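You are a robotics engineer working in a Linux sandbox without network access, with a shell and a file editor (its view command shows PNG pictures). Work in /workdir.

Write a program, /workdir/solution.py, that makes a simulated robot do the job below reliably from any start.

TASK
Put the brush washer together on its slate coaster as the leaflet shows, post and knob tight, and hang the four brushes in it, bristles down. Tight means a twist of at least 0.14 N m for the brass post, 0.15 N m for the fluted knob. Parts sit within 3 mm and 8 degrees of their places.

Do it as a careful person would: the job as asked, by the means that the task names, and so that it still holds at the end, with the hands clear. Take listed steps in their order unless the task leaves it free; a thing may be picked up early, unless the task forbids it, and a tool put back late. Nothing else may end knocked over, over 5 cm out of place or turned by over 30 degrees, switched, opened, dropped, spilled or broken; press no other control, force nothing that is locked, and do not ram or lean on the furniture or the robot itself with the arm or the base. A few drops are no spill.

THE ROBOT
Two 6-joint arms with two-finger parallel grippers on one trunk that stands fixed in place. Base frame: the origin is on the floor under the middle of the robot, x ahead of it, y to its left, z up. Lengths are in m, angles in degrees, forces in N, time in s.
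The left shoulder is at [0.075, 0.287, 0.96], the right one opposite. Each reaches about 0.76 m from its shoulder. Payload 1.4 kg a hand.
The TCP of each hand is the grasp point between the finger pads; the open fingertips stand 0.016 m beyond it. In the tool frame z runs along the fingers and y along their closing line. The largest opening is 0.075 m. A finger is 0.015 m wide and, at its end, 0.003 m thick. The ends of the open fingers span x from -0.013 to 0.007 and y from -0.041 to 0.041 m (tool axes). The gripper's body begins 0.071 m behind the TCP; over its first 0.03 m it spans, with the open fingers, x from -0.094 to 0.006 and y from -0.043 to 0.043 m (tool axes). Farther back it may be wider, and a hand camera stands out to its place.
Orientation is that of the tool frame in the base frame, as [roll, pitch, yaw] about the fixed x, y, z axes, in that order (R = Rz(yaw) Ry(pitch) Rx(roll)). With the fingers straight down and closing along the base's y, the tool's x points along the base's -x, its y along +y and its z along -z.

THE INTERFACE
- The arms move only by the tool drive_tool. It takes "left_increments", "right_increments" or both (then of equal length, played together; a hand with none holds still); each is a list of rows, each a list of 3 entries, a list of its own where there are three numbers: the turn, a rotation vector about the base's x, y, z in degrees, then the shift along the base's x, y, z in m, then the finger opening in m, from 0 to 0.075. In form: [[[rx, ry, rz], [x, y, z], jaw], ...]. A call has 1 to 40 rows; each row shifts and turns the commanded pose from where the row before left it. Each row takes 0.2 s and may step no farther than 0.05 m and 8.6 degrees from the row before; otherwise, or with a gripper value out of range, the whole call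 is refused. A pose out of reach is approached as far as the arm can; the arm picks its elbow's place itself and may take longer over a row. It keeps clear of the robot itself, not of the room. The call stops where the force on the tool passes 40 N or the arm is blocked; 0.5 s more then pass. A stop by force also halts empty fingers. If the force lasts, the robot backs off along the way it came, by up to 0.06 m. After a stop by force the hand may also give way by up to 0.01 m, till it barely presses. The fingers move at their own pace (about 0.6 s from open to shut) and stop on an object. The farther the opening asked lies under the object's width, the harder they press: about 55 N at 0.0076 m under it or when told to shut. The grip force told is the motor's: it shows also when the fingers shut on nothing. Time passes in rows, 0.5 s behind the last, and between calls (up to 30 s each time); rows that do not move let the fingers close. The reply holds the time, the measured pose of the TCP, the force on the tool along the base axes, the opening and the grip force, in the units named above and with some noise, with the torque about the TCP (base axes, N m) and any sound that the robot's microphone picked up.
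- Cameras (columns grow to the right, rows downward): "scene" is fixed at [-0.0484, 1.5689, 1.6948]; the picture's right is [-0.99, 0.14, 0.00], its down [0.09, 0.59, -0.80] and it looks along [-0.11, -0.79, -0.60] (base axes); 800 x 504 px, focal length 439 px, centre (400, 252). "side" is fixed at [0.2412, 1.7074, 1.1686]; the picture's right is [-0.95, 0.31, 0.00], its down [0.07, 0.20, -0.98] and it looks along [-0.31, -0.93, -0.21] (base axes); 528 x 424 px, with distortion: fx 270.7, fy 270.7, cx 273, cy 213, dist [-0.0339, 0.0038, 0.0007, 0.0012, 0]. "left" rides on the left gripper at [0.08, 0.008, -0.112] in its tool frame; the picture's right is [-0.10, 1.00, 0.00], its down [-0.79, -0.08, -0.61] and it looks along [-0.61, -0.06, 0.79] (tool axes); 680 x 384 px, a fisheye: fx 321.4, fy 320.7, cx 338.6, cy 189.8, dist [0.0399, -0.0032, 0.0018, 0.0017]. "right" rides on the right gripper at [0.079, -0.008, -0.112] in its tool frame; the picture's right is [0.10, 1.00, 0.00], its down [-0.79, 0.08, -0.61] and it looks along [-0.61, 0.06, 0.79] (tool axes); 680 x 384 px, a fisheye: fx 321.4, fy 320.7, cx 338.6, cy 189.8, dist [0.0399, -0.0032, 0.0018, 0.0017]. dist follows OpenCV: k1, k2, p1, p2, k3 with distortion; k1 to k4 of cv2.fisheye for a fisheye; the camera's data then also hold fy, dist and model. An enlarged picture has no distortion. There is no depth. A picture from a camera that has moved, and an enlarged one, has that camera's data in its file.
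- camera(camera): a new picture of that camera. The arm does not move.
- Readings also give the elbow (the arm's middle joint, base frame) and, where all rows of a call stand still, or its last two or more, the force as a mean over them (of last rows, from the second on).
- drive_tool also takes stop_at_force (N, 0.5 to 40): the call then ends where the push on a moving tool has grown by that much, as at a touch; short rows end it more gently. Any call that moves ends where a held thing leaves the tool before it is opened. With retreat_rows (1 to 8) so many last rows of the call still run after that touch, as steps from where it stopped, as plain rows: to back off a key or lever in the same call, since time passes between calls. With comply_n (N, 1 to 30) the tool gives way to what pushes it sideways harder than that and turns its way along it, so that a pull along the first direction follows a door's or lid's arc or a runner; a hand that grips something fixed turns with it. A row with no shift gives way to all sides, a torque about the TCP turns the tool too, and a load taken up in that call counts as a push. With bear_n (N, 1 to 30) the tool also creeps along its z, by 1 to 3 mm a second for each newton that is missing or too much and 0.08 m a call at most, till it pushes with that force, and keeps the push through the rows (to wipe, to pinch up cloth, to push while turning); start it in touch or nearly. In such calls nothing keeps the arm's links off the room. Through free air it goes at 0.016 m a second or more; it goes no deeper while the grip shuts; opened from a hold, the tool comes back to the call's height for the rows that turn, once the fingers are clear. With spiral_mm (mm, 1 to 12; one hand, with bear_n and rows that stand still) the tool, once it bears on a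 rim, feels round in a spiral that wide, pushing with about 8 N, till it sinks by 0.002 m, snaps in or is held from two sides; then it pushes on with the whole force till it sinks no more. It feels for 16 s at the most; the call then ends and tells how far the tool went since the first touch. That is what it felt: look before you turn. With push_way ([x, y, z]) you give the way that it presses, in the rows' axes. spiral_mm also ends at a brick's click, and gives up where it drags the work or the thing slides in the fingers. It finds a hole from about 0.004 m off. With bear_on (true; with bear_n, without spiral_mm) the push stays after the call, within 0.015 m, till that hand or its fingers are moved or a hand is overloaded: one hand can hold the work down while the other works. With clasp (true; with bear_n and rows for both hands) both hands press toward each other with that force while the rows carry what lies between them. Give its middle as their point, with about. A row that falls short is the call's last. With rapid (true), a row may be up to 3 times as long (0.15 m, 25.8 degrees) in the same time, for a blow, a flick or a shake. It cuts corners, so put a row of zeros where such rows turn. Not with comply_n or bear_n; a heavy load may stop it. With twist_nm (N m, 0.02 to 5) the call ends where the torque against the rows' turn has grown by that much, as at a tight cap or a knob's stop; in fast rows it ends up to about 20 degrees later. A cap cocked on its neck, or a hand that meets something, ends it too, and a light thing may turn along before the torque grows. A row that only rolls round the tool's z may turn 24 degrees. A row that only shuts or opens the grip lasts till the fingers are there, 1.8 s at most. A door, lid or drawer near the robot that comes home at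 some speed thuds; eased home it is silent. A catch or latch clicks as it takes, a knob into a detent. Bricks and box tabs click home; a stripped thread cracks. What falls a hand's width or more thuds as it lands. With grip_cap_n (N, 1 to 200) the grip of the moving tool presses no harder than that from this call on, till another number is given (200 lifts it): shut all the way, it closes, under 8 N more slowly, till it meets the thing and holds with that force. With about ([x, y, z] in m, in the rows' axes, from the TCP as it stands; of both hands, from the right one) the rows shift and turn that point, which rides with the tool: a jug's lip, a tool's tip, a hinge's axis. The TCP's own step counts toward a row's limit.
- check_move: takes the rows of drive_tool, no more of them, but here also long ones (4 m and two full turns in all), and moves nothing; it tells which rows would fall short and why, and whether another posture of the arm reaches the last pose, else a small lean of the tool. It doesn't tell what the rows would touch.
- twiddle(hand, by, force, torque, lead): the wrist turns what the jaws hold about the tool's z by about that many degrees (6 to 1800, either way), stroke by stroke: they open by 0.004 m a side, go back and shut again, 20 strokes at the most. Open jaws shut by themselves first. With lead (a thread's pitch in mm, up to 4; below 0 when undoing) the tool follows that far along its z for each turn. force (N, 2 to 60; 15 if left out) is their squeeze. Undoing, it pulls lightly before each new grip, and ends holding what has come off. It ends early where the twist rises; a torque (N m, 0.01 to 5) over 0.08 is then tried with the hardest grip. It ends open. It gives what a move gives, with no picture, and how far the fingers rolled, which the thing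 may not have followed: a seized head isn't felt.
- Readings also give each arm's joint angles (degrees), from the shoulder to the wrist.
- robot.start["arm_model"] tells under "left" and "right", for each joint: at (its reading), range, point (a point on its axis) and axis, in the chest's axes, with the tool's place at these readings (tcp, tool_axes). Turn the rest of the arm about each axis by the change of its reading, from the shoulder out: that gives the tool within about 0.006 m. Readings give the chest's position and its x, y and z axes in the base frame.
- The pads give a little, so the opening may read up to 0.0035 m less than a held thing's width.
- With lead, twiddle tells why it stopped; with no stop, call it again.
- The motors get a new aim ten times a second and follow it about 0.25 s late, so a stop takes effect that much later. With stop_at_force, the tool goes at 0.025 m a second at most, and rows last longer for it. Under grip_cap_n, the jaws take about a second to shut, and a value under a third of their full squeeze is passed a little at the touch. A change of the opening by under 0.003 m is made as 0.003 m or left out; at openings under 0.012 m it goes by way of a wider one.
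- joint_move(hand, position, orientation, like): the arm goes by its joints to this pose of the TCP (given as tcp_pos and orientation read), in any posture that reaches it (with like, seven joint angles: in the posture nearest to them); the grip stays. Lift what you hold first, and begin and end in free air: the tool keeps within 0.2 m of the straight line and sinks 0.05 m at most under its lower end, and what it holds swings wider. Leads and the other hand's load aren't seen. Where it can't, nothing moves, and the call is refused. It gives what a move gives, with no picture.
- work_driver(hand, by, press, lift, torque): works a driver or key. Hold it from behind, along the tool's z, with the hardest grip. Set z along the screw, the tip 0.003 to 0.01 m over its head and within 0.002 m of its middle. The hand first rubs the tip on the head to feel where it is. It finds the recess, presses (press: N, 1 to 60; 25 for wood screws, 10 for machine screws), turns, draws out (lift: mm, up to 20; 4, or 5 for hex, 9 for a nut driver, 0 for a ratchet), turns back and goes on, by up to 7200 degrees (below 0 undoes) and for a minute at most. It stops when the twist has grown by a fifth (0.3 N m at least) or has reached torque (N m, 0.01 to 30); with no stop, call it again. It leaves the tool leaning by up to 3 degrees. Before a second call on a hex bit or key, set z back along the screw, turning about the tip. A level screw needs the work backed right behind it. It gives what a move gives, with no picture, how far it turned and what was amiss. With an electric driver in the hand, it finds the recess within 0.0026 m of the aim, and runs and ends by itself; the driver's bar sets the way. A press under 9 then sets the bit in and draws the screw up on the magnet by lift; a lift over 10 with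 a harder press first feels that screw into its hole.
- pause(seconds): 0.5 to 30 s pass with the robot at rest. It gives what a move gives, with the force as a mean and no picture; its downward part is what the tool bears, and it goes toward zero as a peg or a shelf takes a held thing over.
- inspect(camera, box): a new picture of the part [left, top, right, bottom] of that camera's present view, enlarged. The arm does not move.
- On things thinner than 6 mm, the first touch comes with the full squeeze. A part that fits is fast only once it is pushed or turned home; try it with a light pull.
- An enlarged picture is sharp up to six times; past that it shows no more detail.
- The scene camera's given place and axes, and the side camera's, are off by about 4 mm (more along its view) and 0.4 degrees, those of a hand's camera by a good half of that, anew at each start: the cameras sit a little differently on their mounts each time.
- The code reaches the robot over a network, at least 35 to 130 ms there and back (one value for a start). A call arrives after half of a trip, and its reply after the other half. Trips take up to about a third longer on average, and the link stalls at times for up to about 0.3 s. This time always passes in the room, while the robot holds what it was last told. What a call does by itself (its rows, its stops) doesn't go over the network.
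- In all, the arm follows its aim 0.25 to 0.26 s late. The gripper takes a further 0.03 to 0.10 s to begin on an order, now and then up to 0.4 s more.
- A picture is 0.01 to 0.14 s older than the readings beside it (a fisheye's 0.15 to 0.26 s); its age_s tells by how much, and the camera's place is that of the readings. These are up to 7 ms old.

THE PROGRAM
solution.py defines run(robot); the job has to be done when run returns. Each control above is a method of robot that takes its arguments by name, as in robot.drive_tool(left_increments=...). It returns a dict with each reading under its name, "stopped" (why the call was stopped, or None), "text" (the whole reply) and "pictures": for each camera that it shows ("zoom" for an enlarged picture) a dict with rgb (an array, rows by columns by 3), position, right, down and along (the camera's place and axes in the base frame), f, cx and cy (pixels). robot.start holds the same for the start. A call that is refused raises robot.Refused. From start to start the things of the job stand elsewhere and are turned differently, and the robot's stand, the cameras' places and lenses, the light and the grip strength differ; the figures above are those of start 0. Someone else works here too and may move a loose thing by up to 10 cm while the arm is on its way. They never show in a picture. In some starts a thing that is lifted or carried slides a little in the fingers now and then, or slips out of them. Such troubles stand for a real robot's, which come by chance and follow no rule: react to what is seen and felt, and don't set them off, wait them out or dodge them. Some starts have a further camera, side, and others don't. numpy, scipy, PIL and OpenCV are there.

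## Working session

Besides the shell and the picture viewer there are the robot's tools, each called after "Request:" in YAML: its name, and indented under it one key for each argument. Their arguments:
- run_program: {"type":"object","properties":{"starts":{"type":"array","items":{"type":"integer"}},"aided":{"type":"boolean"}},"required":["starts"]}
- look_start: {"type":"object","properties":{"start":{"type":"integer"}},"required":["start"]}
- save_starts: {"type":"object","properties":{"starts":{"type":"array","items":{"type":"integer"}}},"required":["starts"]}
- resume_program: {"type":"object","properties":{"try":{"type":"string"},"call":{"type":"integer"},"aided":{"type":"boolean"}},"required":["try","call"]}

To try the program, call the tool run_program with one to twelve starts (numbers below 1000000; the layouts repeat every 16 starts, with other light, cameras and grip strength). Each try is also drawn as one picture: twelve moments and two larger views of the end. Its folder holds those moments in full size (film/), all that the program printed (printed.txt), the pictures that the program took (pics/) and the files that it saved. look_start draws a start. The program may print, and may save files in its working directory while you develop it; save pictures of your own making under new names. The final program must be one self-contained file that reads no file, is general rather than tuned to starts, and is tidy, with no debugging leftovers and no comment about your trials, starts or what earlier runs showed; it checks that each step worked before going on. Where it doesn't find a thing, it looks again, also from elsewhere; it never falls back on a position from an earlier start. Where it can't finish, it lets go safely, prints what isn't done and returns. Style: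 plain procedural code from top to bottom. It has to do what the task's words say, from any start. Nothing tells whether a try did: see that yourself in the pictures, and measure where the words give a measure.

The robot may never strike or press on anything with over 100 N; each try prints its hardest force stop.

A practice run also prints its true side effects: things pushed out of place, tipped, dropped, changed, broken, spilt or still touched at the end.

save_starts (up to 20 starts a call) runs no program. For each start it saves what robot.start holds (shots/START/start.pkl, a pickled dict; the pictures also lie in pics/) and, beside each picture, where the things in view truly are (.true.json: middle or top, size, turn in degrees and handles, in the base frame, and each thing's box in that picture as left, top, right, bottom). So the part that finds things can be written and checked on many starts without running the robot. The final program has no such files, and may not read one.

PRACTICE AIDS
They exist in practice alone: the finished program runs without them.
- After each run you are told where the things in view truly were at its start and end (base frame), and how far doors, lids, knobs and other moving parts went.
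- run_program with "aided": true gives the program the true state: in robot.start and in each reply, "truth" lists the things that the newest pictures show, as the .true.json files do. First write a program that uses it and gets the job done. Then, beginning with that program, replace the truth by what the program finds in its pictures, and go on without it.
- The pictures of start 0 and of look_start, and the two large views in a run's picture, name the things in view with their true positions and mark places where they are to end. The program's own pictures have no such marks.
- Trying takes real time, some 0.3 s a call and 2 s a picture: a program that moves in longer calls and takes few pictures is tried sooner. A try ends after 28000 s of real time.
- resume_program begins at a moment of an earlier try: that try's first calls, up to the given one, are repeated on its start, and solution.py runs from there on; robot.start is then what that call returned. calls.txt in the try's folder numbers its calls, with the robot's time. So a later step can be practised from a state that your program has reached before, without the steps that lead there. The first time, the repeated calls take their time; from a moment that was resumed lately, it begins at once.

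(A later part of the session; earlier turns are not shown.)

```bash
cd /workdir; cat src/30_shapes.py src/40_vision.py
```

```text
# ---------------------------------------------------------------- drawings of the parts (mm)

def turned(profile, tubes, x=0, y=0, smooth=()):
    """A turned part: the corners (radius, height) of its profile, and tubes (inner, outer, foot, top) as its body."""
    return {"circles": [(x, y, r, z) for i, (r, z) in enumerate(profile) if i not in smooth],
            "cones": [(x, y, *a, *b) for a, b in zip(profile, profile[1:]) if b[1] > a[1]],
            "tubes": [(x, y, *tube) for tube in tubes], "lines": []}


def joined(*shapes):
    return {key: [item for shape in shapes for item in shape.get(key, [])]
            for key in ("circles", "cones", "tubes", "lines")}


def stud(foot, top):
    return turned([(3.88, foot), (3.85, top - 11), (3.75, top - 1.65), (3, top)],
                  [(0, 3.9, foot, top - 1.6), (0, 3, foot, top)])


def hexagon(radius, foot, top):
    corners = [(radius * np.cos(a), radius * np.sin(a)) for a in np.radians(np.arange(7) * 60)]
    return {"lines": [((*a, top), (*b, top)) for a, b in zip(corners, corners[1:])]
            + [((*a, foot), (*b, foot)) for a, b in zip(corners, corners[1:])]
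            + [((*a, foot), (*a, top)) for a in corners[:6]], "tubes": [(0, 0, 0, radius * 0.93, foot, top)]}


RINGS = [(28, 0), (0, 28), (-28, 0), (0, -28)]
SHAPES = {
    "coaster": turned([(68, 1), (68, 16), (66, 23), (49, 23), (47, 16)],
                      [(0, 68, 0, 16), (49, 66, 0, 23)]),
    "pot": joined(turned([(46, 1.8), (46, 56), (42.9, 56), (42.9, 4)], [(43, 46, 0, 56), (0, 46, 0, 4)]), stud(4, 55)),
    "sieve": turned([(40.5, 0), (40.5, 9), (9, 9), (9, 40), (4.5, 40)], [(0, 40.5, 0, 9), (4.5, 9, 0, 40)]),
    "post": joined(hexagon(8.97, 0, 52), stud(52, 85)),
    "block": turned([], [(11, 25, 0, 24)]),
    "holder": joined(turned([(11, 0), (11, 22), (4.5, 22)], [(4.5, 11, 0, 22)], smooth=[0]),
                     *[turned([(10.5, 0), (10.5, 10), (6, 10)], [(5.5, 10.5, 0, 10)], x, y) for x, y in RINGS],
                     {"tubes": [(x * 0.52, y * 0.52, 0, 5, 0, 9) for x, y in RINGS]}),
    "knob": turned([(4, 0), (13, 0), (13, 13), (12, 17)], [(0, 13, 0, 13), (0, 12, 0, 17)]),
    "brush": turned([(0.5, 0), (3.65, 12), (3.8, 22.5), (4.55, 53), (4.55, 76), (6.4, 76), (6.4, 115), (4, 166)],
                    [(0, 3.7, 12, 53), (0, 4.55, 53, 76), (0, 6.4, 76, 115), (0, 5, 115, 140), (0, 4, 140, 170)],
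                    smooth=[0, 1, 6, 7]),
}
SYMMETRY = {"post": 60, "holder": 90}
FINGER_CORNERS = np.array([[5.3, 2.7, 15.8], [5.7, 7.5, -12], [5.7, 20, -42], [4.7, 0.2, 15.9], [-6.7, 0.1, 15.1],
                           [-25.1, 0.4, -7.7], [-53.6, 2.7, -38]])
FINGER_EDGES = [(0, 1), (1, 2), (3, 4), (4, 5), (5, 6), (0, 3)]
FINGER_BLOCKS = [[(x, y, z) for z, back, thick in levels for x in (6.8, back) for y in (-0.7, thick)]
                 for levels in (((17, -7.5, 3.6), (-12, -31, 8.5)), ((-12, -31, 8.5), (-42, -61, 22)),
                                ((-42, -61, 22), (-72, -96, 26)))]
BODY_BLOCKS = [list(itertools.product((-95, 7), (-45, 45), (-84, -58))),
               list(itertools.product((-76, -12), (-32, 32), (-200, -84)))]
FINGER_FACES = [np.unique(ConvexHull(block).equations.round(6), axis=0) for block in FINGER_BLOCKS]
BODY_FACES = [np.unique(ConvexHull(block).equations.round(6), axis=0) for block in BODY_BLOCKS]


def kind(name):
    return name.split()[0]


def shape_of(name):
    if kind(name) == "fingers":
        half = S[THINGS[name]["on"]]["width"] / MM / 2
        return joined({"lines": [tuple((FINGER_CORNERS[i] + [0, half, 0]) * [1, side, 1] for i in edge)
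                                 for side in (1, -1) for edge in FINGER_EDGES]})
    return SHAPES[kind(name)]


def outline(shape, eye, step):
    """Points and tangents along the edges of a shape and along its sides as seen from eye."""
    points, tangents, lines = [], [], list(shape["lines"])
    for x, y, r, z in shape["circles"]:
        a = np.linspace(0, 2 * np.pi, int(max(8, 2 * np.pi * r / step)), endpoint=False)
        points.append(np.stack([x + r * np.cos(a), y + r * np.sin(a), z + 0 * a], 1))
        tangents.append(np.stack([-np.sin(a), np.cos(a), 0 * a], 1))
    for x, y, r0, z0, r1, z1 in shape["cones"]:
        cosine = (r0 + (r1 - r0) / (z1 - z0) * (eye[2] - z0)) / (np.hypot(eye[0] - x, eye[1] - y) + 1e-9)
        if abs(cosine) < 1:
            for a in np.arctan2(eye[1] - y, eye[0] - x) + np.arccos(cosine) * vec(-1, 1):
                lines.append([(x + r * np.cos(a), y + r * np.sin(a), z) for r, z in ((r0, z0), (r1, z1))])
    for a, b in lines:
        way = np.subtract(b, a)
        count = int(max(1, norm(way) / step))
        points.append(a + np.outer((np.arange(count) + 0.5) / count, way))
        tangents.append(np.tile(unit(way), (count, 1)))
    return np.concatenate(points), np.concatenate(tangents)


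def behind_tubes(tubes, points, eye, shrink):
    ray = eye - points
    rise = np.where(abs(ray[:, 2]) < 1e-9, 1e-9, ray[:, 2])
    flat = ray[:, 0] ** 2 + ray[:, 1] ** 2 + 1e-9
    hidden = np.zeros(len(points), bool)
    for x, y, inner, outer, foot, top in tubes:
        ends = (foot + shrink - points[:, 2]) / rise, (top - shrink - points[:, 2]) / rise
        px, py = points[:, 0] - x, points[:, 1] - y
        nearest = -(px * ray[:, 0] + py * ray[:, 1]) / flat
        miss = (px * px + py * py) / flat - nearest ** 2
        half = np.sqrt(np.maximum((outer - shrink) ** 2 / flat - miss, 0))
        enter = np.maximum(np.maximum(np.minimum(*ends), 0), nearest - half)
        leave = np.minimum(np.minimum(np.maximum(*ends), 1), nearest + half)
        half = np.sqrt(np.maximum((inner + shrink) ** 2 / flat - miss, 0)) if inner else -1
        hidden |= (leave > enter) & ((enter < nearest - half) | (leave > nearest + half))
    return hidden


def behind_block(faces, points, eye):
    height, slope = points @ faces[:, :3].T + faces[:, 3], (eye - points) @ faces[:, :3].T + 1e-12
    enter = np.where(slope < 0, -height / slope, 0).max(1)
    leave = np.where(slope > 0, -height / slope, 1).min(1)
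    return np.minimum(leave, 1) > np.maximum(enter, 0)


def behind_hand(points, eye, width):
    """Which points a hand hides; all in its tool frame, in mm."""
    hidden = np.zeros(len(points), bool)
    for faces in BODY_FACES:
        hidden |= behind_block(faces, points, eye)
    for side, faces in itertools.product((1, -1), FINGER_FACES):
        hidden |= behind_block(faces, *(v * [1, side, 1] - [0, width / 2, 0] for v in (points, eye)))
    return hidden


def unhidden(points, scene, shrink):
    """Which points no thing hides; the points and the scene's poses are in the camera's frame."""
    shown = np.ones(len(points), bool)
    for name, Z in scene.items():
        local = apply(inv(Z), points[shown]) / MM, inv(Z)[:3, 3] / MM
        if kind(name) == "fingers":
            shown[shown] = ~behind_hand(*local, S[THINGS[name]["on"]]["width"] / MM)
        else:
            shown[shown] = ~behind_tubes(shape_of(name)["tubes"], *local, shrink)
    return shown


def visible_outline(name, scene, step):
    """The part of a thing's outline that nothing hides."""
    Z, shape = scene[name], shape_of(name)
    eye = inv(Z)[:3, 3] / MM
    points, tangents = outline(shape, eye, step)
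    if kind(name) == "fingers":
        inner = abs(points[:, 1]) < abs(points[:, 1]).min() + 3
        shown = ~inner | (points[:, 2] > 15.5) | ((points[:, 1] - eye[1]) * np.sign(points[:, 1]) > 3)
    else:
        shown = ~behind_tubes(shape["tubes"], points, eye, 0.35)
        shown[shown] = unhidden(apply(Z, points[shown] * MM), {key: Y for key, Y in scene.items() if key != name}, 0.2)
    return points[shown] * MM, tangents[shown]


# ---------------------------------------------------------------- measuring in pictures

SLIDE = spread([0.15, 3, 0.15], [2, 0, 2])


def pixels(pic, points):
    """Where points of the camera's frame fall in its picture."""
    if pic.get("model") == "fisheye":
        r = np.hypot(points[..., 0], points[..., 1]) + 1e-12
        t, k = np.arctan2(r, points[..., 2]), pic["dist"]
        scale = t * np.polyval([k[3], k[2], k[1], k[0], 1], t * t) / r
    else:
        scale = 1 / np.maximum(points[..., 2], 1e-3)
    return np.stack([pic["cx"] - 0.5 + pic["f"] * scale * points[..., 0],
                     pic["cy"] - 0.5 + pic.get("fy", pic["f"]) * scale * points[..., 1]], -1)


def inside(pic, u, border=4):
    return ((u > border) & (u < vec(*pic["rgb"].shape[1::-1]) - 1 - border)).all(-1)


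def sample(image, u, how=cv2.INTER_LINEAR):
    u = u.astype(np.float32)
    return cv2.remap(image, u[..., 0], u[..., 1], how)


def prepared(pic):
    """Adds the picture's log brightness, its grain, and a field that tells which way its edges run."""
    pic = dict(pic)
    pic["log"] = cv2.GaussianBlur(np.log(pic["rgb"].astype(np.float32) + 20), (0, 0), 0.9)
    gx, gy = cv2.Sobel(pic["log"], -1, 1, 0) / 8, cv2.Sobel(pic["log"], -1, 0, 1) / 8
    xx, xy, yy = (gx * gx).sum(2), (gx * gy).sum(2), (gy * gy).sum(2)
    pic["grain"] = max(0.004, float(np.sqrt(np.median(xx + yy))))
    pic["field"] = np.dstack([xx - yy, 2 * xy]) / (xx + yy + (3 * pic["grain"]) ** 2)[..., None]
    return pic


def projected(pic, Z, points, tangents):
    """Pixels and normals of the outline points in the picture, and their slopes by the thing's pose."""
    seen = apply(Z, points)
    u = pixels(pic, seen)
    keep = inside(pic, u) & (seen[:, 2] > 0.01)
    seen, u, points, tangents = seen[keep], u[keep], points[keep], tangents[keep]
    D = np.stack([(pixels(pic, seen + 1e-5 * Z[:3, i]) - u) / 1e-5 for i in range(3)], -1)
    along = np.einsum("nij,nj->ni", D, tangents)
    normals = along[:, ::-1] * [-1, 1] / (np.linalg.norm(along, axis=1, keepdims=True) + 1e-9)
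    return u, normals, np.concatenate([np.cross(points[:, None], D), D], -1)


def outline_step(pic, Z):
    return norm(Z[:3, 3]) / MM * (2 / pic["f"] + 0.6 / 321)


def edges_in(pic, name, scene):
    return projected(pic, scene[name], *visible_outline(name, scene, outline_step(pic, scene[name])))


def edge_votes(field, u, normals):
    v = sample(field, u)
    return v[..., 0] * (normals[:, 0] ** 2 - normals[:, 1] ** 2) + v[..., 1] * 2 * normals[:, 0] * normals[:, 1]


def nearest_edges(pic, u, normals, reach):
    """How far along each normal the likeliest edge lies, and how far it can be trusted."""
    steps = np.arange(-np.ceil(reach) - 2, np.ceil(reach) + 2.01, 0.5)
    along = normals[:, ::-1] * [1, -1]
    strips = [sample(pic["log"], (u + side * along)[:, None] + steps[:, None] * normals[:, None], cv2.INTER_CUBIC)
              for side in (-1.5, 0, 1.5)]
    profile = sum(strips) / 3
    slope, steps = np.linalg.norm(profile[:, 2:] - profile[:, :-2], axis=2), steps[2:-2]
    a, b, c = slope[:, :-2], slope[:, 1:-1], slope[:, 2:]
    merit = ((b >= a) & (b > c)) * b / (b + 6 * pic["grain"]) * np.exp(-(steps / reach) ** 2)
    pick = np.arange(len(u)), merit.argmax(1)
    a, b, c = a[pick], b[pick], c[pick]
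    trust = (merit[pick] > 0) * b ** 4 / (b ** 4 + (1.8 * pic["grain"]) ** 4)
    return (steps[pick[1]] + 0.25 * (a - c) / np.minimum(a - 2 * b + c, -1e-9)) * (trust > 0), trust


def rough_fit(pic, u, normals, slopes, prior):
    """Searches the few ways in which the outline may lie far off; gives the step and what stays open."""
    values, vectors = np.linalg.eigh(prior)
    root = vectors * np.sqrt(np.maximum(values, 0))
    _, size, ways = np.linalg.svd(np.einsum("ni,nij->nj", normals, slopes) @ root / np.sqrt(len(u)), False)
    count = min(3, int((size > 1.2).sum()))
    if count == 0:
        return np.zeros(6), 0.0
    few = slice(None, None, len(u) // 250 + 1)
    ways, step = root @ ways[:count].T, max(1.0, (np.prod(7 * size[:count]) / 12000) ** (1 / count))
    best, span = np.zeros(count), 3.5 * size[:count]
    for _ in range(2):
        axes = [np.arange(-np.ceil(s / step), np.ceil(s / step) + 1) * step / k for s, k in zip(span, size)]
        grid = best + np.stack(np.meshgrid(*axes), -1).reshape(-1, count)
        moved = u[few] + np.einsum("nij,gj->gni", slopes[few] @ ways, grid)
        votes = edge_votes(cv2.GaussianBlur(pic["field"], (0, 0), 0.9 * step), moved, normals[few]).mean(1)
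        best = grid[(votes * np.exp(-0.02 * (grid ** 2).sum(1))).argmax()]
        span, step = np.full(count, 2 * step), max(1.0, step / 2.5)
    return ways @ best, step + (size[count] if count < len(size) else 0)


def fit(pic, names, scene, prior, y):
    """Fits the outlines of things together, from a first guess y; gives their poses and how well each matches."""
    scene, start = dict(scene), [scene[name] for name in names]
    blocks = [slice(6 * i, 6 * i + 6) for i in range(len(names))]
    doubt, reach, zoom = prior * (0.15 if y.any() else 1), 0.0, pic["f"] / 321

    def place():
        for name, Z, k in zip(names, start, blocks):
            scene[name] = Z @ expo(y[k])

    place()
    for name, k in zip(names, blocks):
        u, normals, slopes = edges_in(pic, name, scene)
        if len(u) > 15:
            step, vague = rough_fit(pic, u, normals, slopes, doubt[k, k])
            A = np.einsum("ni,nij->nj", normals, slopes) / np.sqrt(len(u)) / 2
            gain = doubt[:, k] @ np.linalg.inv(np.eye(6) + A.T @ A @ doubt[k, k]) @ A.T @ A
            y = y + doubt[:, k] @ np.linalg.solve(doubt[k, k], step)
            doubt, reach = doubt - gain @ doubt[k], max(reach, vague)
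            place()
    last = 1.2 + 0.15 * zoom
    first = min(12, last + 1 + 1.5 * reach)
    for turn, reach in enumerate(np.append(np.geomspace(first, last, 7), [last, last])):
        if turn % 4 == 0:
            outlines = [visible_outline(name, scene, outline_step(pic, scene[name])) for name in names]
        rows, match = [], {}
        dev = {}  # dev
        for name, k, line in zip(names, blocks, outlines):
            u, normals, slopes = projected(pic, scene[name], *line)
            off, trust = nearest_edges(pic, u, normals, reach) if len(u) else (np.zeros(0), np.zeros(0))
            A = np.zeros((len(u), len(y)))
            A[:, k] = np.einsum("ni,nij->nj", normals, slopes)
            rows.append((A, off, trust))
            good = trust * (abs(off) < 0.6 * last)
            match[name] = float(good.mean()) if len(u) > 25 else 0.0
            dev[name] = (u, good)  # dev
        A, off, trust = (np.concatenate(column) for column in zip(*rows))
        step = np.zeros(len(y))
        for _ in range(4):
            weight = trust / (1 + ((off - A @ step) / (0.35 * reach)) ** 2) / (0.6 + 0.15 * zoom) ** 2
            H = A.T @ (A * weight[:, None])
            doubt = prior @ np.linalg.inv(np.eye(len(y)) + H @ prior)
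            step = doubt @ (A.T @ (weight * off) + H @ y) - y
        y = y + step
        place()
    surprise = float(y @ np.linalg.solve(prior, y))
    DEV["points"] = dev  # dev
    return {"poses": [scene[name] for name in names], "doubt": doubt, "match": match,
            "surprise": surprise, "dev": dev,  # dev
            "merit": sum(match.values()) - surprise / 200}


def scene_from(hand):
    view = inv(pose("camera " + hand))
    return {name: view @ pose(name) for name in THINGS if kind(name) != "camera" and known(name)}


def drawing_error(Z):
    """What a fit may be off by however sharp the picture: a little turn and shift, more along the view."""
    sight = inv(Z)[:3, 3]
    floor = np.diag(spread(0.06, 0.04) ** 2)
    floor[3:, 3:] += np.outer(sight, sight) * 0.002 ** 2
    return floor


def best_fit(hand, pic, names, tries=6):
    """Fits things where the filter expects them and, till all match well, from other poses that it allows."""
    expected, G = relative(names, "camera " + hand)
    floor = block_diag(*map(drawing_error, expected))
    prior, scene, results = G @ S["P"] @ G.T + floor, scene_from(hand), []
    for attempt in range(tries):
        guess = np.linalg.cholesky(prior) @ np.random.default_rng(attempt).normal(size=len(prior)) * (attempt > 0)
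        results.append(dict(fit(pic, names, scene, prior, guess), floor=floor))
        if min(results[-1]["match"].values()) > 0.72:
            break
    dump_case(hand, pic, names, results)  # dev
    return max(results, key=lambda result: result["merit"])


def in_view(hand, pic, name):
    return known(name) and len(edges_in(pic, name, scene_from(hand))[0]) > 25


def measure(hand, pic, names, tries=6):
    """Updates the filter with those of the things that the picture shows where they may be; gives their names."""
    names = [name for name in names if in_view(hand, pic, name)]
    held = [name for name in names if THINGS[name]["on"] in SIDE and name in STEPS]
    while names:
        result = best_fit(hand, pic, names, tries)
        show(hand, pic, names, result)  # dev
        worst = min(names, key=result["match"].get)
        if held and (result["match"][held[0]] < 0.68 or result["surprise"] > 45):
            loosen(held[0], 2 * SLIDE, pose(THINGS[held[0]]["on"]))
            held = []
        elif result["match"][worst] > 0.53:
            fuse(names, "camera " + hand, result["poses"], result["floor"], result["doubt"])
            against_truth(names)  # dev
            break
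        else:
            names.remove(worst)
    return names


def measure_turn(hand, pic, name):
    """Finds how a part of known place is turned about its axis; tells whether it was seen."""
    def merit(turn):
        THINGS[name]["at"] = at @ frame(rz(turn))
        return best_fit(hand, pic, [name], 1)["merit"] if in_view(hand, pic, name) else 0

    before, at = remembered(), THINGS[name]["at"]
    loosen(name, spread([0, 0, 5], 0))
    merit(max(wrap(np.arange(0, SYMMETRY[name], 10), SYMMETRY[name]), key=merit))
    if measure(hand, pic, [name]):
        return True
    recall(before)
    return False


def camera_pose(pic):
    u, _, vt = np.linalg.svd(np.stack([pic["right"], pic["down"], pic["along"]], 1))
    return frame(u @ vt, pic["position"])


def take_picture(hand, points=None):
    """The hand camera's whole view, or an enlarged part of it around some points of the room."""
    if points is None:
        reply = S["robot"].camera(camera=hand)
    else:
        u = pixels(S[hand]["lens"], apply(inv(pose("camera " + hand)), points))
        low, high = np.clip(u.min(0), 0, [680, 384]), np.clip(u.max(0), 0, [680, 384])
        size = int(np.clip((high - low).max() + 14, 114, 380))
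        corner = np.clip((low + high - size) / 2, 0, vec(680, 384) - size).astype(int)
        reply = S["robot"].inspect(camera=hand, box=[int(v) for v in (*corner, *(corner + size))])
    pic = reply["pictures"][hand if points is None else "zoom"]
    DEV["truth"] = reply.get("truth")  # dev
    note_reading(hand, camera_pose(pic) @ inv(S[hand]["mount"]))
    return prepared(pic)


def extent(name, margin=0.0):
    """Points that enclose a thing."""
    shape = shape_of(name)
    a = np.radians(np.arange(0, 360, 45))
    points = [(x + (r + margin) * np.cos(t), y + (r + margin) * np.sin(t), z)
              for x, y, _, r, foot, top in shape["tubes"] for z in (foot - margin, top + margin) for t in a]
    return apply(pose(name), np.array(points) * MM)


def doubt_of(name, viewer):
    """By how much the place of a thing may be off as a viewer sees it (one standard deviation)."""
    G = relative([name], viewer)[1][3:]
    return float(np.sqrt(np.linalg.eigvalsh(G @ S["P"] @ G.T)[-1]))


def close_up(hand, name):
    return take_picture(hand, extent(name, 3 + 2 * doubt_of(name, "camera " + hand) / MM))


def look(hand, name):
    """Measures a thing in an enlarged picture; tells whether it was seen."""
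    return bool(measure(hand, close_up(hand, name), [name]))
```

```bash
cd /workdir; cat src/45_clearance.py src/50_motion.py src/55_finding.py
```

```text
# ---------------------------------------------------------------- keeping clear

def beads(corners, step, radius=0.0):
    """Balls (x, y, z, radius) along a line through corners."""
    points = np.concatenate([np.linspace(a, b, int(norm(np.subtract(b, a)) / step) + 1, endpoint=False)
                             for a, b in zip(corners, corners[1:])] + [corners[-1:]])
    return np.column_stack([points, np.full(len(points), radius)])


FINGER_SIDE = [(6, 24, -66), (6, 24, -50), (6, 13, -29), (6, 7.5, -12), (6, 2.7, 16), (-7, 2.7, 16), (-28, 8, -8),
               (-45, 13, -27), (-66, 20, -43), (-94, 24, -52), (-94, 24, -66)]
FINGER_BALLS = np.concatenate([beads(FINGER_SIDE, 7), beads([(x, 0, z) for x, _, z in FINGER_SIDE], 7),
                               beads([(-82, 12, -59), (-6, 12, -59)], 13, 12)]) * MM
BODY_BALLS = np.concatenate([
    beads([(x, y, -81) for x, y in ((-83, -33), (-83, 33), (-5, 33), (-5, -33), (-83, -33))], 17, 12),
    beads([(-44, 0, -100), (-44, 0, -172)], 19, 31), beads([(-5, 0, -123), (65, 0, -123)], 15, 9),
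    [[-80, 0, -98, 18], [86, 0, -118, 24]]]) * MM
BAR_FRONT, BAR_TOP = 0.163, 0.892


def moved_balls(T, balls):
    return np.column_stack([apply(T, balls[:, :3]), balls[:, 3]])


def hand_balls(T, jaw):
    finger = FINGER_BALLS + [0, jaw / 2, 0, 0]
    return moved_balls(T, np.concatenate([BODY_BALLS, finger, finger * [1, -1, 1, 1]]))


def link_balls(hand, T):
    """The upper arm with its foot, and the forearm with the wrist."""
    points, axes, _ = chain(hand, joints(hand, T))
    bend, motor = (points[2] + points[3]) / 2 + 0.02 * UP, points[4] + 0.065 * SIDE[hand] * axes[4]
    return (beads([points[0] - 0.06 * UP, points[1], points[2]], 0.04, 0.042),
            np.concatenate([beads([points[2], bend, points[3]], 0.04, 0.044),
                            beads([points[3], motor, points[4]], 0.03, 0.037)]))


def thing_balls(name, T):
    balls = []
    for x, y, _, r, foot, top in shape_of(name)["tubes"]:
        if r > 8:
            a = np.linspace(0, 2 * np.pi, int(r / 2) + 4)
            balls += [np.column_stack([x + r * np.cos(a), y + r * np.sin(a), z + 0 * a, 0 * a]) for z in (foot, top)]
        else:
            balls.append(beads([(x, y, foot), (x, y, top)], 8, r))
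    return moved_balls(T, np.concatenate(balls) * MM)


def gap_between(a, b):
    return float((np.linalg.norm(a[:, None, :3] - b[:, :3], axis=2) - a[:, 3:] - b[:, 3]).min())


def gap_to_thing(balls, name, T):
    if np.linalg.norm(balls[:, :3] - T[:3, 3], axis=1).min() > 0.25:
        return 0.1
    p = apply(inv(T), balls[:, :3])
    x, y, inner, outer, foot, top = (np.array(shape_of(name)["tubes"]) * MM).T[:, :, None]
    r = np.hypot(p[:, 0] - x, p[:, 1] - y)
    across = np.maximum(r - outer, np.where(inner > 0.02, inner - r, -1))
    along = np.maximum(foot - p[:, 2], p[:, 2] - top)
    gap = np.hypot(np.maximum(across, 0), np.maximum(along, 0)) + np.minimum(np.maximum(across, along), 0)
    return float((gap - balls[:, 3]).min())


def surroundings(hand, without=(), other_arm=True):
    """What a hand has to keep clear of: the poses of the parts and the balls of the other arm."""
    other = OTHER[hand]
    things = {name: pose(name) for name, thing in THINGS.items() if kind(name) in SHAPES
              and (name == "coaster" or not thing["lost"]) and name not in (*without, S[hand]["holds"])}
    arm = np.concatenate([hand_balls(pose(other), 0.075)[::3], moved_balls(pose(other), BODY_BALLS),
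                          *link_balls(other, pose(other))])
    return {"things": things, "arm": arm if other_arm else None}


def gap_to_bar(balls):
    return float((np.maximum(balls[:, 0] - BAR_FRONT, balls[:, 2] - BAR_TOP) - balls[:, 3]).min())


def clearance(hand, T, jaw, room, load=None):
    """The least gap that the hand at T, and a load of balls in its frame, leave to anything."""
    balls, (upper, fore) = hand_balls(T, jaw), link_balls(hand, T)
    body = balls[:len(BODY_BALLS)]
    gaps = [gap_between(body, upper) - 0.005, gap_between(body[-1:], fore)]
    balls = np.concatenate([balls, fore] + ([] if load is None else [moved_balls(T, load)]))
    gaps += [(balls[:, 2] - balls[:, 3]).min() - TABLE, gap_to_bar(balls)]
    gaps += [gap_to_thing(balls, name, at) for name, at in room["things"].items()]
    if room["arm"] is not None:
        gaps.append(gap_between(np.concatenate([body, balls[len(body)::6], fore]), room["arm"]) - 0.02)
    return min(gaps)


def load_of(hand):
    name = S[hand]["holds"]
    return thing_balls(name, inv(pose(hand)) @ pose(name)) if name else None


# ---------------------------------------------------------------- moving

def tool_reading(reply, hand):
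    roll, pitch, yaw = reply[hand + "_orientation"]
    return frame(rz(yaw) @ ry(pitch) @ rx(roll), reply[hand + "_tcp_pos"])


def take_reply(reply):
    S["reply"] = reply
    for hand in SIDE:
        note_reading(hand, tool_reading(reply, hand))
        S[hand]["width"] = max(0.0, reply[hand + "_gripper_width"])
    return reply


def in_steps(hand, poses, step, turn):
    """The poses with as many more between them as a row's limits, and a nearly stretched arm, call for."""
    fine = poses[:1]
    stretch = [1 / np.sin(np.radians(np.clip(joints(hand, T)[2] - FOREARM_RISE, 12, 90))) for T in poses]
    for A, B, change in zip(poses, poses[1:], np.diff(stretch)):
        spin = np.degrees(norm(rotvec(B[:3, :3] @ A[:3, :3].T)))
        count = int(np.ceil(max(1, norm(B[:3, 3] - A[:3, 3]) / step, spin / turn, abs(change) / 0.12)))
        fine += [between(A, B, (i + 1) / count) for i in range(count)]
    return fine


def drive(hand, poses, jaw=None, rest=0, step=0.04, turn=8.4, **options):
    """Sends the commanded pose (as it reads) through poses, and then lets it rest for some rows."""
    arm = S[hand]
    arm["jaw"] = arm["jaw"] if jaw is None else float(np.clip(jaw, 0, 0.075))
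    poses = in_steps(hand, [arm["aim"]] + poses, step, turn)
    poses += poses[-1:] * rest
    rows = [[np.degrees(rotvec(B[:3, :3] @ A[:3, :3].T)).tolist(), (B - A)[:3, 3].tolist(), arm["jaw"]]
            for A, B in zip(poses, poses[1:])]
    for first in range(0, len(rows), 40):
        reply = take_reply(S["robot"].drive_tool(**{hand + "_increments": rows[first:first + 40]}, **options))
        arm["aim"] = poses[min(first + 40, len(rows))]
        note_text(reply)  # dev
        short = re.search(r"as far as the arm can: row (\d+)", reply["text"])
        if reply["stopped"]:
            for side in SIDE:
                S[side]["aim"] = S[side]["read"]
            raise Trouble(reply["stopped"])
        if short:
            row = first + int(short[1])
            arm["aim"] = between(poses[row - 1], poses[row], 0.5)
            if norm((arm["aim"] - arm["read"])[:3, 3]) < 0.03:
                arm["aim"] = arm["read"]
            raise Trouble("a pose was out of reach of the %s arm" % hand)


def set_jaw(hand, jaw):
    drive(hand, [], jaw, rest=1)


def move(hand, T, jaw=None, step=0.02, **options):
    """Goes straight to a true pose."""
    drive(hand, [reading_for(hand, T)], jaw, step=step, **options)


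def nudge(hand, way, spin=(0, 0, 0), point=None, **options):
    """Shifts the command by way and turns it by spin about a point."""
    aim = S[hand]["aim"]
    lever = np.zeros(3) if point is None else pose(hand)[:3, 3] - point
    drive(hand, [frame(rot(spin) @ aim[:3, :3], aim[:3, 3] + way + np.cross(spin, lever))], step=0.008, **options)


def settle(hand, T, within=0.8 * MM, point=(0, 0, 0), tries=5, height=1.0):
    """Makes up for the joints' friction till a point of the tool's frame is where T would have it."""
    for turn in range(tries + 1):
        now = pose(hand)
        way, spin = apply(T, point) - apply(now, point), rotvec(T[:3, :3] @ now[:3, :3].T)
        done = norm(way * [1, 1, 1 / height]) < within and norm(spin) < np.radians(1.2)
        if done or turn == tries or norm(S[hand]["aim"][:3, 3] - S[hand]["read"][:3, 3]) > 0.02:
            return done
        nudge(hand, way, spin * (norm(spin) > np.radians(0.6)), apply(now, point))


def by_joints(hand, stops):
    """Poses along straight lines in joint space through the stops."""
    poses, foot = [], S[hand]["mounting"]
    for A, B in zip(stops, stops[1:]):
        a, b = joints(hand, inv(foot) @ A), joints(hand, inv(foot) @ B)
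        count = int(max(norm(B[:3, 3] - A[:3, 3]) / 0.028, abs(b - a).max() / 6.5,
                        np.degrees(norm(rotvec(B[:3, :3] @ A[:3, :3].T))) / 7)) + 1
        poses += [foot @ chain(hand, a + (b - a) * (i + 1) / count)[2] for i in range(count)]
    return poses


def raised(hand, T, height):
    """The pose at least so high, and drawn in as far as the arm's reach needs."""
    for back in np.arange(0, 0.2, 0.015):
        way = max(0, height - T[2, 3]) * UP - back * rz(azimuth(hand, T[:3, 3]))[:, 0]
        if slack(hand, shift(*way) @ T) > 2:
            return shift(*way) @ T
    return T


def route(hand, goal, jaw, margin=0.02):
    """The lowest way to the goal that keeps clear of everything, or failing that the clearest one."""
    start, room, load = pose(hand), surroundings(hand), load_of(hand)
    ends = [(T, clearance(hand, T, jaw, room, load)) for T in (start, goal)]
    low = min(start[2, 3], goal[2, 3])
    ways = [[]] + [[raised(hand, start, z), raised(hand, goal, z)] for z in np.arange(low + 0.02, 1.1, 0.025)]
    ways += [[raised(hand, start, z), frame(attitude(azimuth(hand, T[:3, 3]), 30), arm_base(hand) + vec(0, 0, z - 0.96)
                                            + 0.36 * rz(azimuth(hand, T[:3, 3]))[:, 0]), raised(hand, goal, z)]
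             for z in (0.98, 1.06) for T in (start, goal)]
    best = -1, None
    for way in ways:
        poses, worst = by_joints(hand, [start] + way + [goal]), 1
        for T in poses:
            wanted = min([margin] + [gap - 0.002 + 0.15 * norm(T[:3, 3] - end[:3, 3]) for end, gap in ends])
            worst = min(worst, clearance(hand, T, jaw, room, load) - wanted)
            if worst < best[0]:
                break
        if worst >= 0:
            return poses
        best = max(best, (worst, poses), key=cost)
    log("  no clear route", best[0])  # dev
    if best[0] < -0.6 * margin:
        raise Trouble("no clear way for the %s arm" % hand)
    return best[1]


def park_pose(hand):
    return frame(attitude(45 * SIDE[hand], 20), vec(0.3, 0.53 * SIDE[hand], 1.0))


def follow(hand, poses, jaw=None):
    drive(hand, [reading_for(hand, T) for T in poses], jaw, rest=1, step=0.05)


def park(hand):
    follow(hand, route(hand, park_pose(hand), S[hand]["width"]))


def travel(hand, goal, jaw=None, may_park=True):
    """Takes the hand to a true pose through free air; the other arm first makes way if need be."""
    other = OTHER[hand]
    width = S[hand]["width"] if jaw is None else max(jaw, S[hand]["width"])
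    arm_only = dict(surroundings(hand), things={})
    if may_park and any(
            clearance(hand, T, width, arm_only) < min(0.03, clearance(hand, T, width, dict(arm_only, arm=None)))
            for T in by_joints(hand, [pose(hand), goal])[::-2]):
        park(other)
    follow(hand, route(hand, goal, width), jaw)


def begin(robot):
    S.clear()
    THINGS.clear()
    S.update(robot=robot, x=np.zeros(0), P=np.zeros((0, 0)), bare=0)
    for hand, side in SIDE.items():
        read, pic = tool_reading(robot.start, hand), robot.start["pictures"][hand]
        S[hand] = {"states": new_states(ARM_SPREAD), "read": read, "aim": read, "jaw": 0.075, "holds": None,
                   "lens": {key: value for key, value in pic.items() if key != "rgb"},
                   "mount": inv(read) @ camera_pose(pic)}
        along = unit([-0.609, -0.0597 * side, 0.791])
        down = unit(np.cross(along, [-0.0975 * side, 0.9952, 0]))
        mount = frame(np.stack([np.cross(down, along), down, along], 1), [0.0795, 0.0077 * side, -0.1121])
        put("camera " + hand, hand, mount, spread(0.2, [1.5, 1.5, 3.2]))
        put("fingers " + hand, hand, np.eye(4), np.zeros(6))
    anchor_room()
    take_reply(robot.start)


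# ---------------------------------------------------------------- finding things

LOOKOUTS = [vec(x, y * side, TABLE) for x, y in ((0.42, 0.1), (0.42, 0.4), (0.27, 0.1), (0.56, 0.2), (0.27, 0.4),
                                                 (0.54, 0.45)) for side in (1, -1)]
CELL = 0.003
GRID = np.stack(np.meshgrid(np.arange(0.1, 0.9, CELL), np.arange(-0.8, 0.8, CELL), [TABLE]), -1)[:, :, 0]
# How a part's colour differs from the table's (log red over green, log green over blue) and by how much that varies,
# then in mm the radius of its patch of colour and the height of that patch along its axis.
LOOKS = {"coaster": (-0.17, -0.22, 0.13, 66, 20), "pot": (-0.15, -0.22, 0.15, 48, 50),
         "sieve": (-0.12, -0.2, 0.13, 38, 9), "holder": (0.73, -0.13, 0.3, 32, 8), "post": (0.22, 0.78, 0.3, 16, 45),
         "brush": (-0.44, -0.64, 0.3, 12, 116), "knob": (-0.1, -0.21, 0.13, 14, 10)}


def views(hand, point, slant, room):
    """Poses over the near part of the table from which a hand's camera sees a point over the fingertips, best first."""
    options, tilts = [], slant + vec(-30, -15, 0, 15)
    for turn, tilt, distance in itertools.product(range(-90, 91, 15), tilts, (0.26, 0.32, 0.38, 0.46)):
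        R = attitude(azimuth(hand, point) + turn, tilt)
        eye = point - distance * R @ ry(-22)[:, 2]
        T = frame(R, eye - R @ THINGS["camera " + hand]["at"][:3, 3])
        if T[2, 3] > 0.9 and T[0, 3] < 0.52 and slack(hand, T) > 6 and clearance(hand, T, 0.075, room) > 0.03:
            blocked = max(0, 0.04 - gap_between(beads([eye, point], 0.02), room["arm"]))
            options.append((distance / 0.1 + blocked / 0.008 + (turn / 60) ** 2 + ((tilt - slant) / 20) ** 2, T))
    return sorted(options, key=cost)


def watch(point, slant):
    """Points the camera of a free hand at a point; gives that hand, or None."""
    for hand in sorted(SIDE, key=lambda side: -SIDE[side] * point[1]):
        for _, T in [] if S[hand]["holds"] else views(hand, point, slant, surroundings(hand))[:1]:
            travel(hand, T, 0.075)
            return hand


def likeness(tint, colour, vague):
    return np.exp(-(((tint - colour) / vague) ** 2).sum(2) ** 2)


def table_map(hand, pic):
    """The picture's colours laid out on the table, less the table's own, and where nothing known hides it."""
    points = apply(inv(pose("camera " + hand)), GRID)
    u = pixels(pic, points)
    seen = inside(pic, u, 8) & (np.linalg.norm(points, axis=2) < 0.6)
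    seen[seen] = unhidden(points[seen], scene_from(hand), -4)
    tint = -np.diff(sample(pic["log"], u), axis=2)
    middle = seen & (abs(GRID[..., 0] - 0.42) < 0.14) & (abs(GRID[..., 1]) < 0.55)
    return tint - np.median(tint[middle] if middle.sum() > 500 else tint.reshape(-1, 2), axis=0), seen


def patches(tint, seen, name):
    """Points of the table behind patches that look like a part, each with its long way, likeliest first."""
    def share(image, inner, outer):
        steps = np.arange(-int(outer * MM / CELL), int(outer * MM / CELL) + 1) * CELL / MM
        r = np.hypot(steps, steps[:, None])
        ring = (r >= inner) & (r <= outer)
        total, weight = (cv2.filter2D(v.astype(np.float32), -1, ring / ring.sum()) for v in (image, seen))
        return total / np.maximum(weight, 0.6)

    *colour, vague, radius, _ = LOOKS[kind(name)]
    own = likeness(tint, colour, vague) * seen + 1e-9
    merit = share(own, 0, radius) * share(likeness(tint, 0, 0.14) * seen, radius + 8, radius + 25)
    least = max(0.15, 0.6 * merit.max())
    for _ in range(4):
        point = GRID[np.unravel_index(merit.argmax(), merit.shape)]
        if merit.max() < least:
            break
        near = np.linalg.norm(GRID - point, axis=2) < radius * MM + 0.018
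        way = heading(np.linalg.eigh(np.cov(GRID[near].T, aweights=own[near]))[1][:, -1])
        if kind(name) in ("post", "brush"):
            near = (abs((GRID - point) @ rz(way)) < [0.08, 0.018, 1]).all(2)
            point = np.average(GRID[near], 0, own[near])
        merit[near] = 0
        yield point, way


def rests(name, way):
    """The ways in which a part may stand or lie: how it is turned, the height of its foot in mm, and how unlikely."""
    upright = [rz(turn) for turn in range(0, SYMMETRY.get(name, 1), 15)]
    lying = [rz(way + turn) @ ry(90) for turn in (0, 180)]
    if name == "post":
        return [(R, 5, 0) for R in upright] + [(R @ rz(30), 8, 0.05) for R in lying]
    if name == "knob":
        return [(np.eye(3), 0, 0), (rx(180), 17, 0.08)] + [(rz(turn) @ ry(90), 13, 0.08) for turn in range(0, 360, 30)]
    return [(R, 15, 0) for R in lying] if kind(name) == "brush" else [(R, 0, 0) for R in upright]


def suppose(hand, name, point, way, R, foot):
    """Takes a part to rest where the camera sees it in front of a point of the table."""
    eye, middle = pose("camera " + hand)[:3, 3], R[:, 2] * LOOKS[kind(name)][4] * MM
    point = point + (eye - point) * (foot * MM + middle[2]) / (eye[2] - TABLE)
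    put(name, None, frame(R, point - middle), spread(0, 0))
    loosen(name, spread(0, [50, 50, 0]), frame())
    pin(skew(unit(apply(inv(pose(name)), eye))) @ relative([name], "camera " + hand)[1][3:], MM)
    turn = 6 * (name in SYMMETRY or abs(R[2, 2]) < 0.5)
    slim = kind(name) in ("post", "brush")
    loosen(name, spread([1.5, 1.5, turn], [10, 2, 5]) if slim else spread([0.1, 0.1, turn], [4, 4, 0.15]),
           frame(rz(way), point))
    if name == "post" and R[2, 2] > 0.5:
        put("block", name, shift(z=-0.006), spread(0, 0))
        attach("block", None)


def discover(hand, pic, name, shown):
    """Looks all over a picture for a part whose place isn't known, and tries each likely patch in a close-up."""
    def merit(rest, picture):
        recall(before)
        suppose(hand, name, point, way, *rest[:2])
        scene = scene_from(hand)
        whole = len(visible_outline(name, {name: scene[name]}, outline_step(picture, scene[name]))[0])
        if len(edges_in(picture, name, scene)[0]) < max(25, shown * whole):
            return 0
        return best_fit(hand, picture, [name], 1)["merit"] - rest[2]

    before = remembered()
    for point, way in patches(*table_map(hand, pic), name):
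        if merit(max(rests(name, way), key=lambda rest: merit(rest, pic)), pic) > 0.33:
            zoom = close_up(hand, name)
            merit(max(rests(name, way), key=lambda rest: merit(rest, zoom)), zoom)
            if min(best_fit(hand, zoom, [name])["match"].values()) > 0.62 and measure(hand, zoom, [name]):
                log("found", name, pose(name)[:3, 3] / MM, pose(name)[:3, 2])  # dev
                return
            show(hand, zoom, [name], best_fit(hand, zoom, [name]))  # dev
    recall(before)


def search(names, first=()):
    """Looks from one place after another, always at the points first, till all these parts are found."""
    for count, (slant, point) in enumerate(itertools.product((0, 25, 45), [*first, *LOOKOUTS])):
        if count >= len(first) and all(map(known, names)):
            return
        hand = watch(point, slant)
        if hand:
            pic = take_picture(hand)
            measure(hand, pic, ["fingers " + hand], 1)
            measure(hand, pic, [name for name in ["coaster"] + STEPS if known(name) and not THINGS[name]["on"]], 1)
            tint, seen = table_map(hand, pic)
            S["bare"] = S["bare"] + seen * (likeness(tint, 0, 0.2) - 0.5)
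            for name in names:
                if not known(name):
                    discover(hand, pic, name, 0.8 - slant / 80 - 0.3 * (name == "coaster"))
    raise Trouble("could not find the " + ", the ".join(name for name in names if not known(name)))


def survey():
    """Measures each camera against its own fingers, and finds all parts."""
    for hand in [watch(point, 0) for point in LOOKOUTS[:2]]:
        measure(hand, take_picture(hand), ["fingers " + hand])
        measure(hand, take_picture(hand, apply(pose(hand), [(0, 0.045, 0.01), (0, -0.045, 0.01)])), ["fingers " + hand])
    search(["coaster", "pot", "sieve", "holder", "post", *BRUSHES, "knob"], LOOKOUTS[:4])
```

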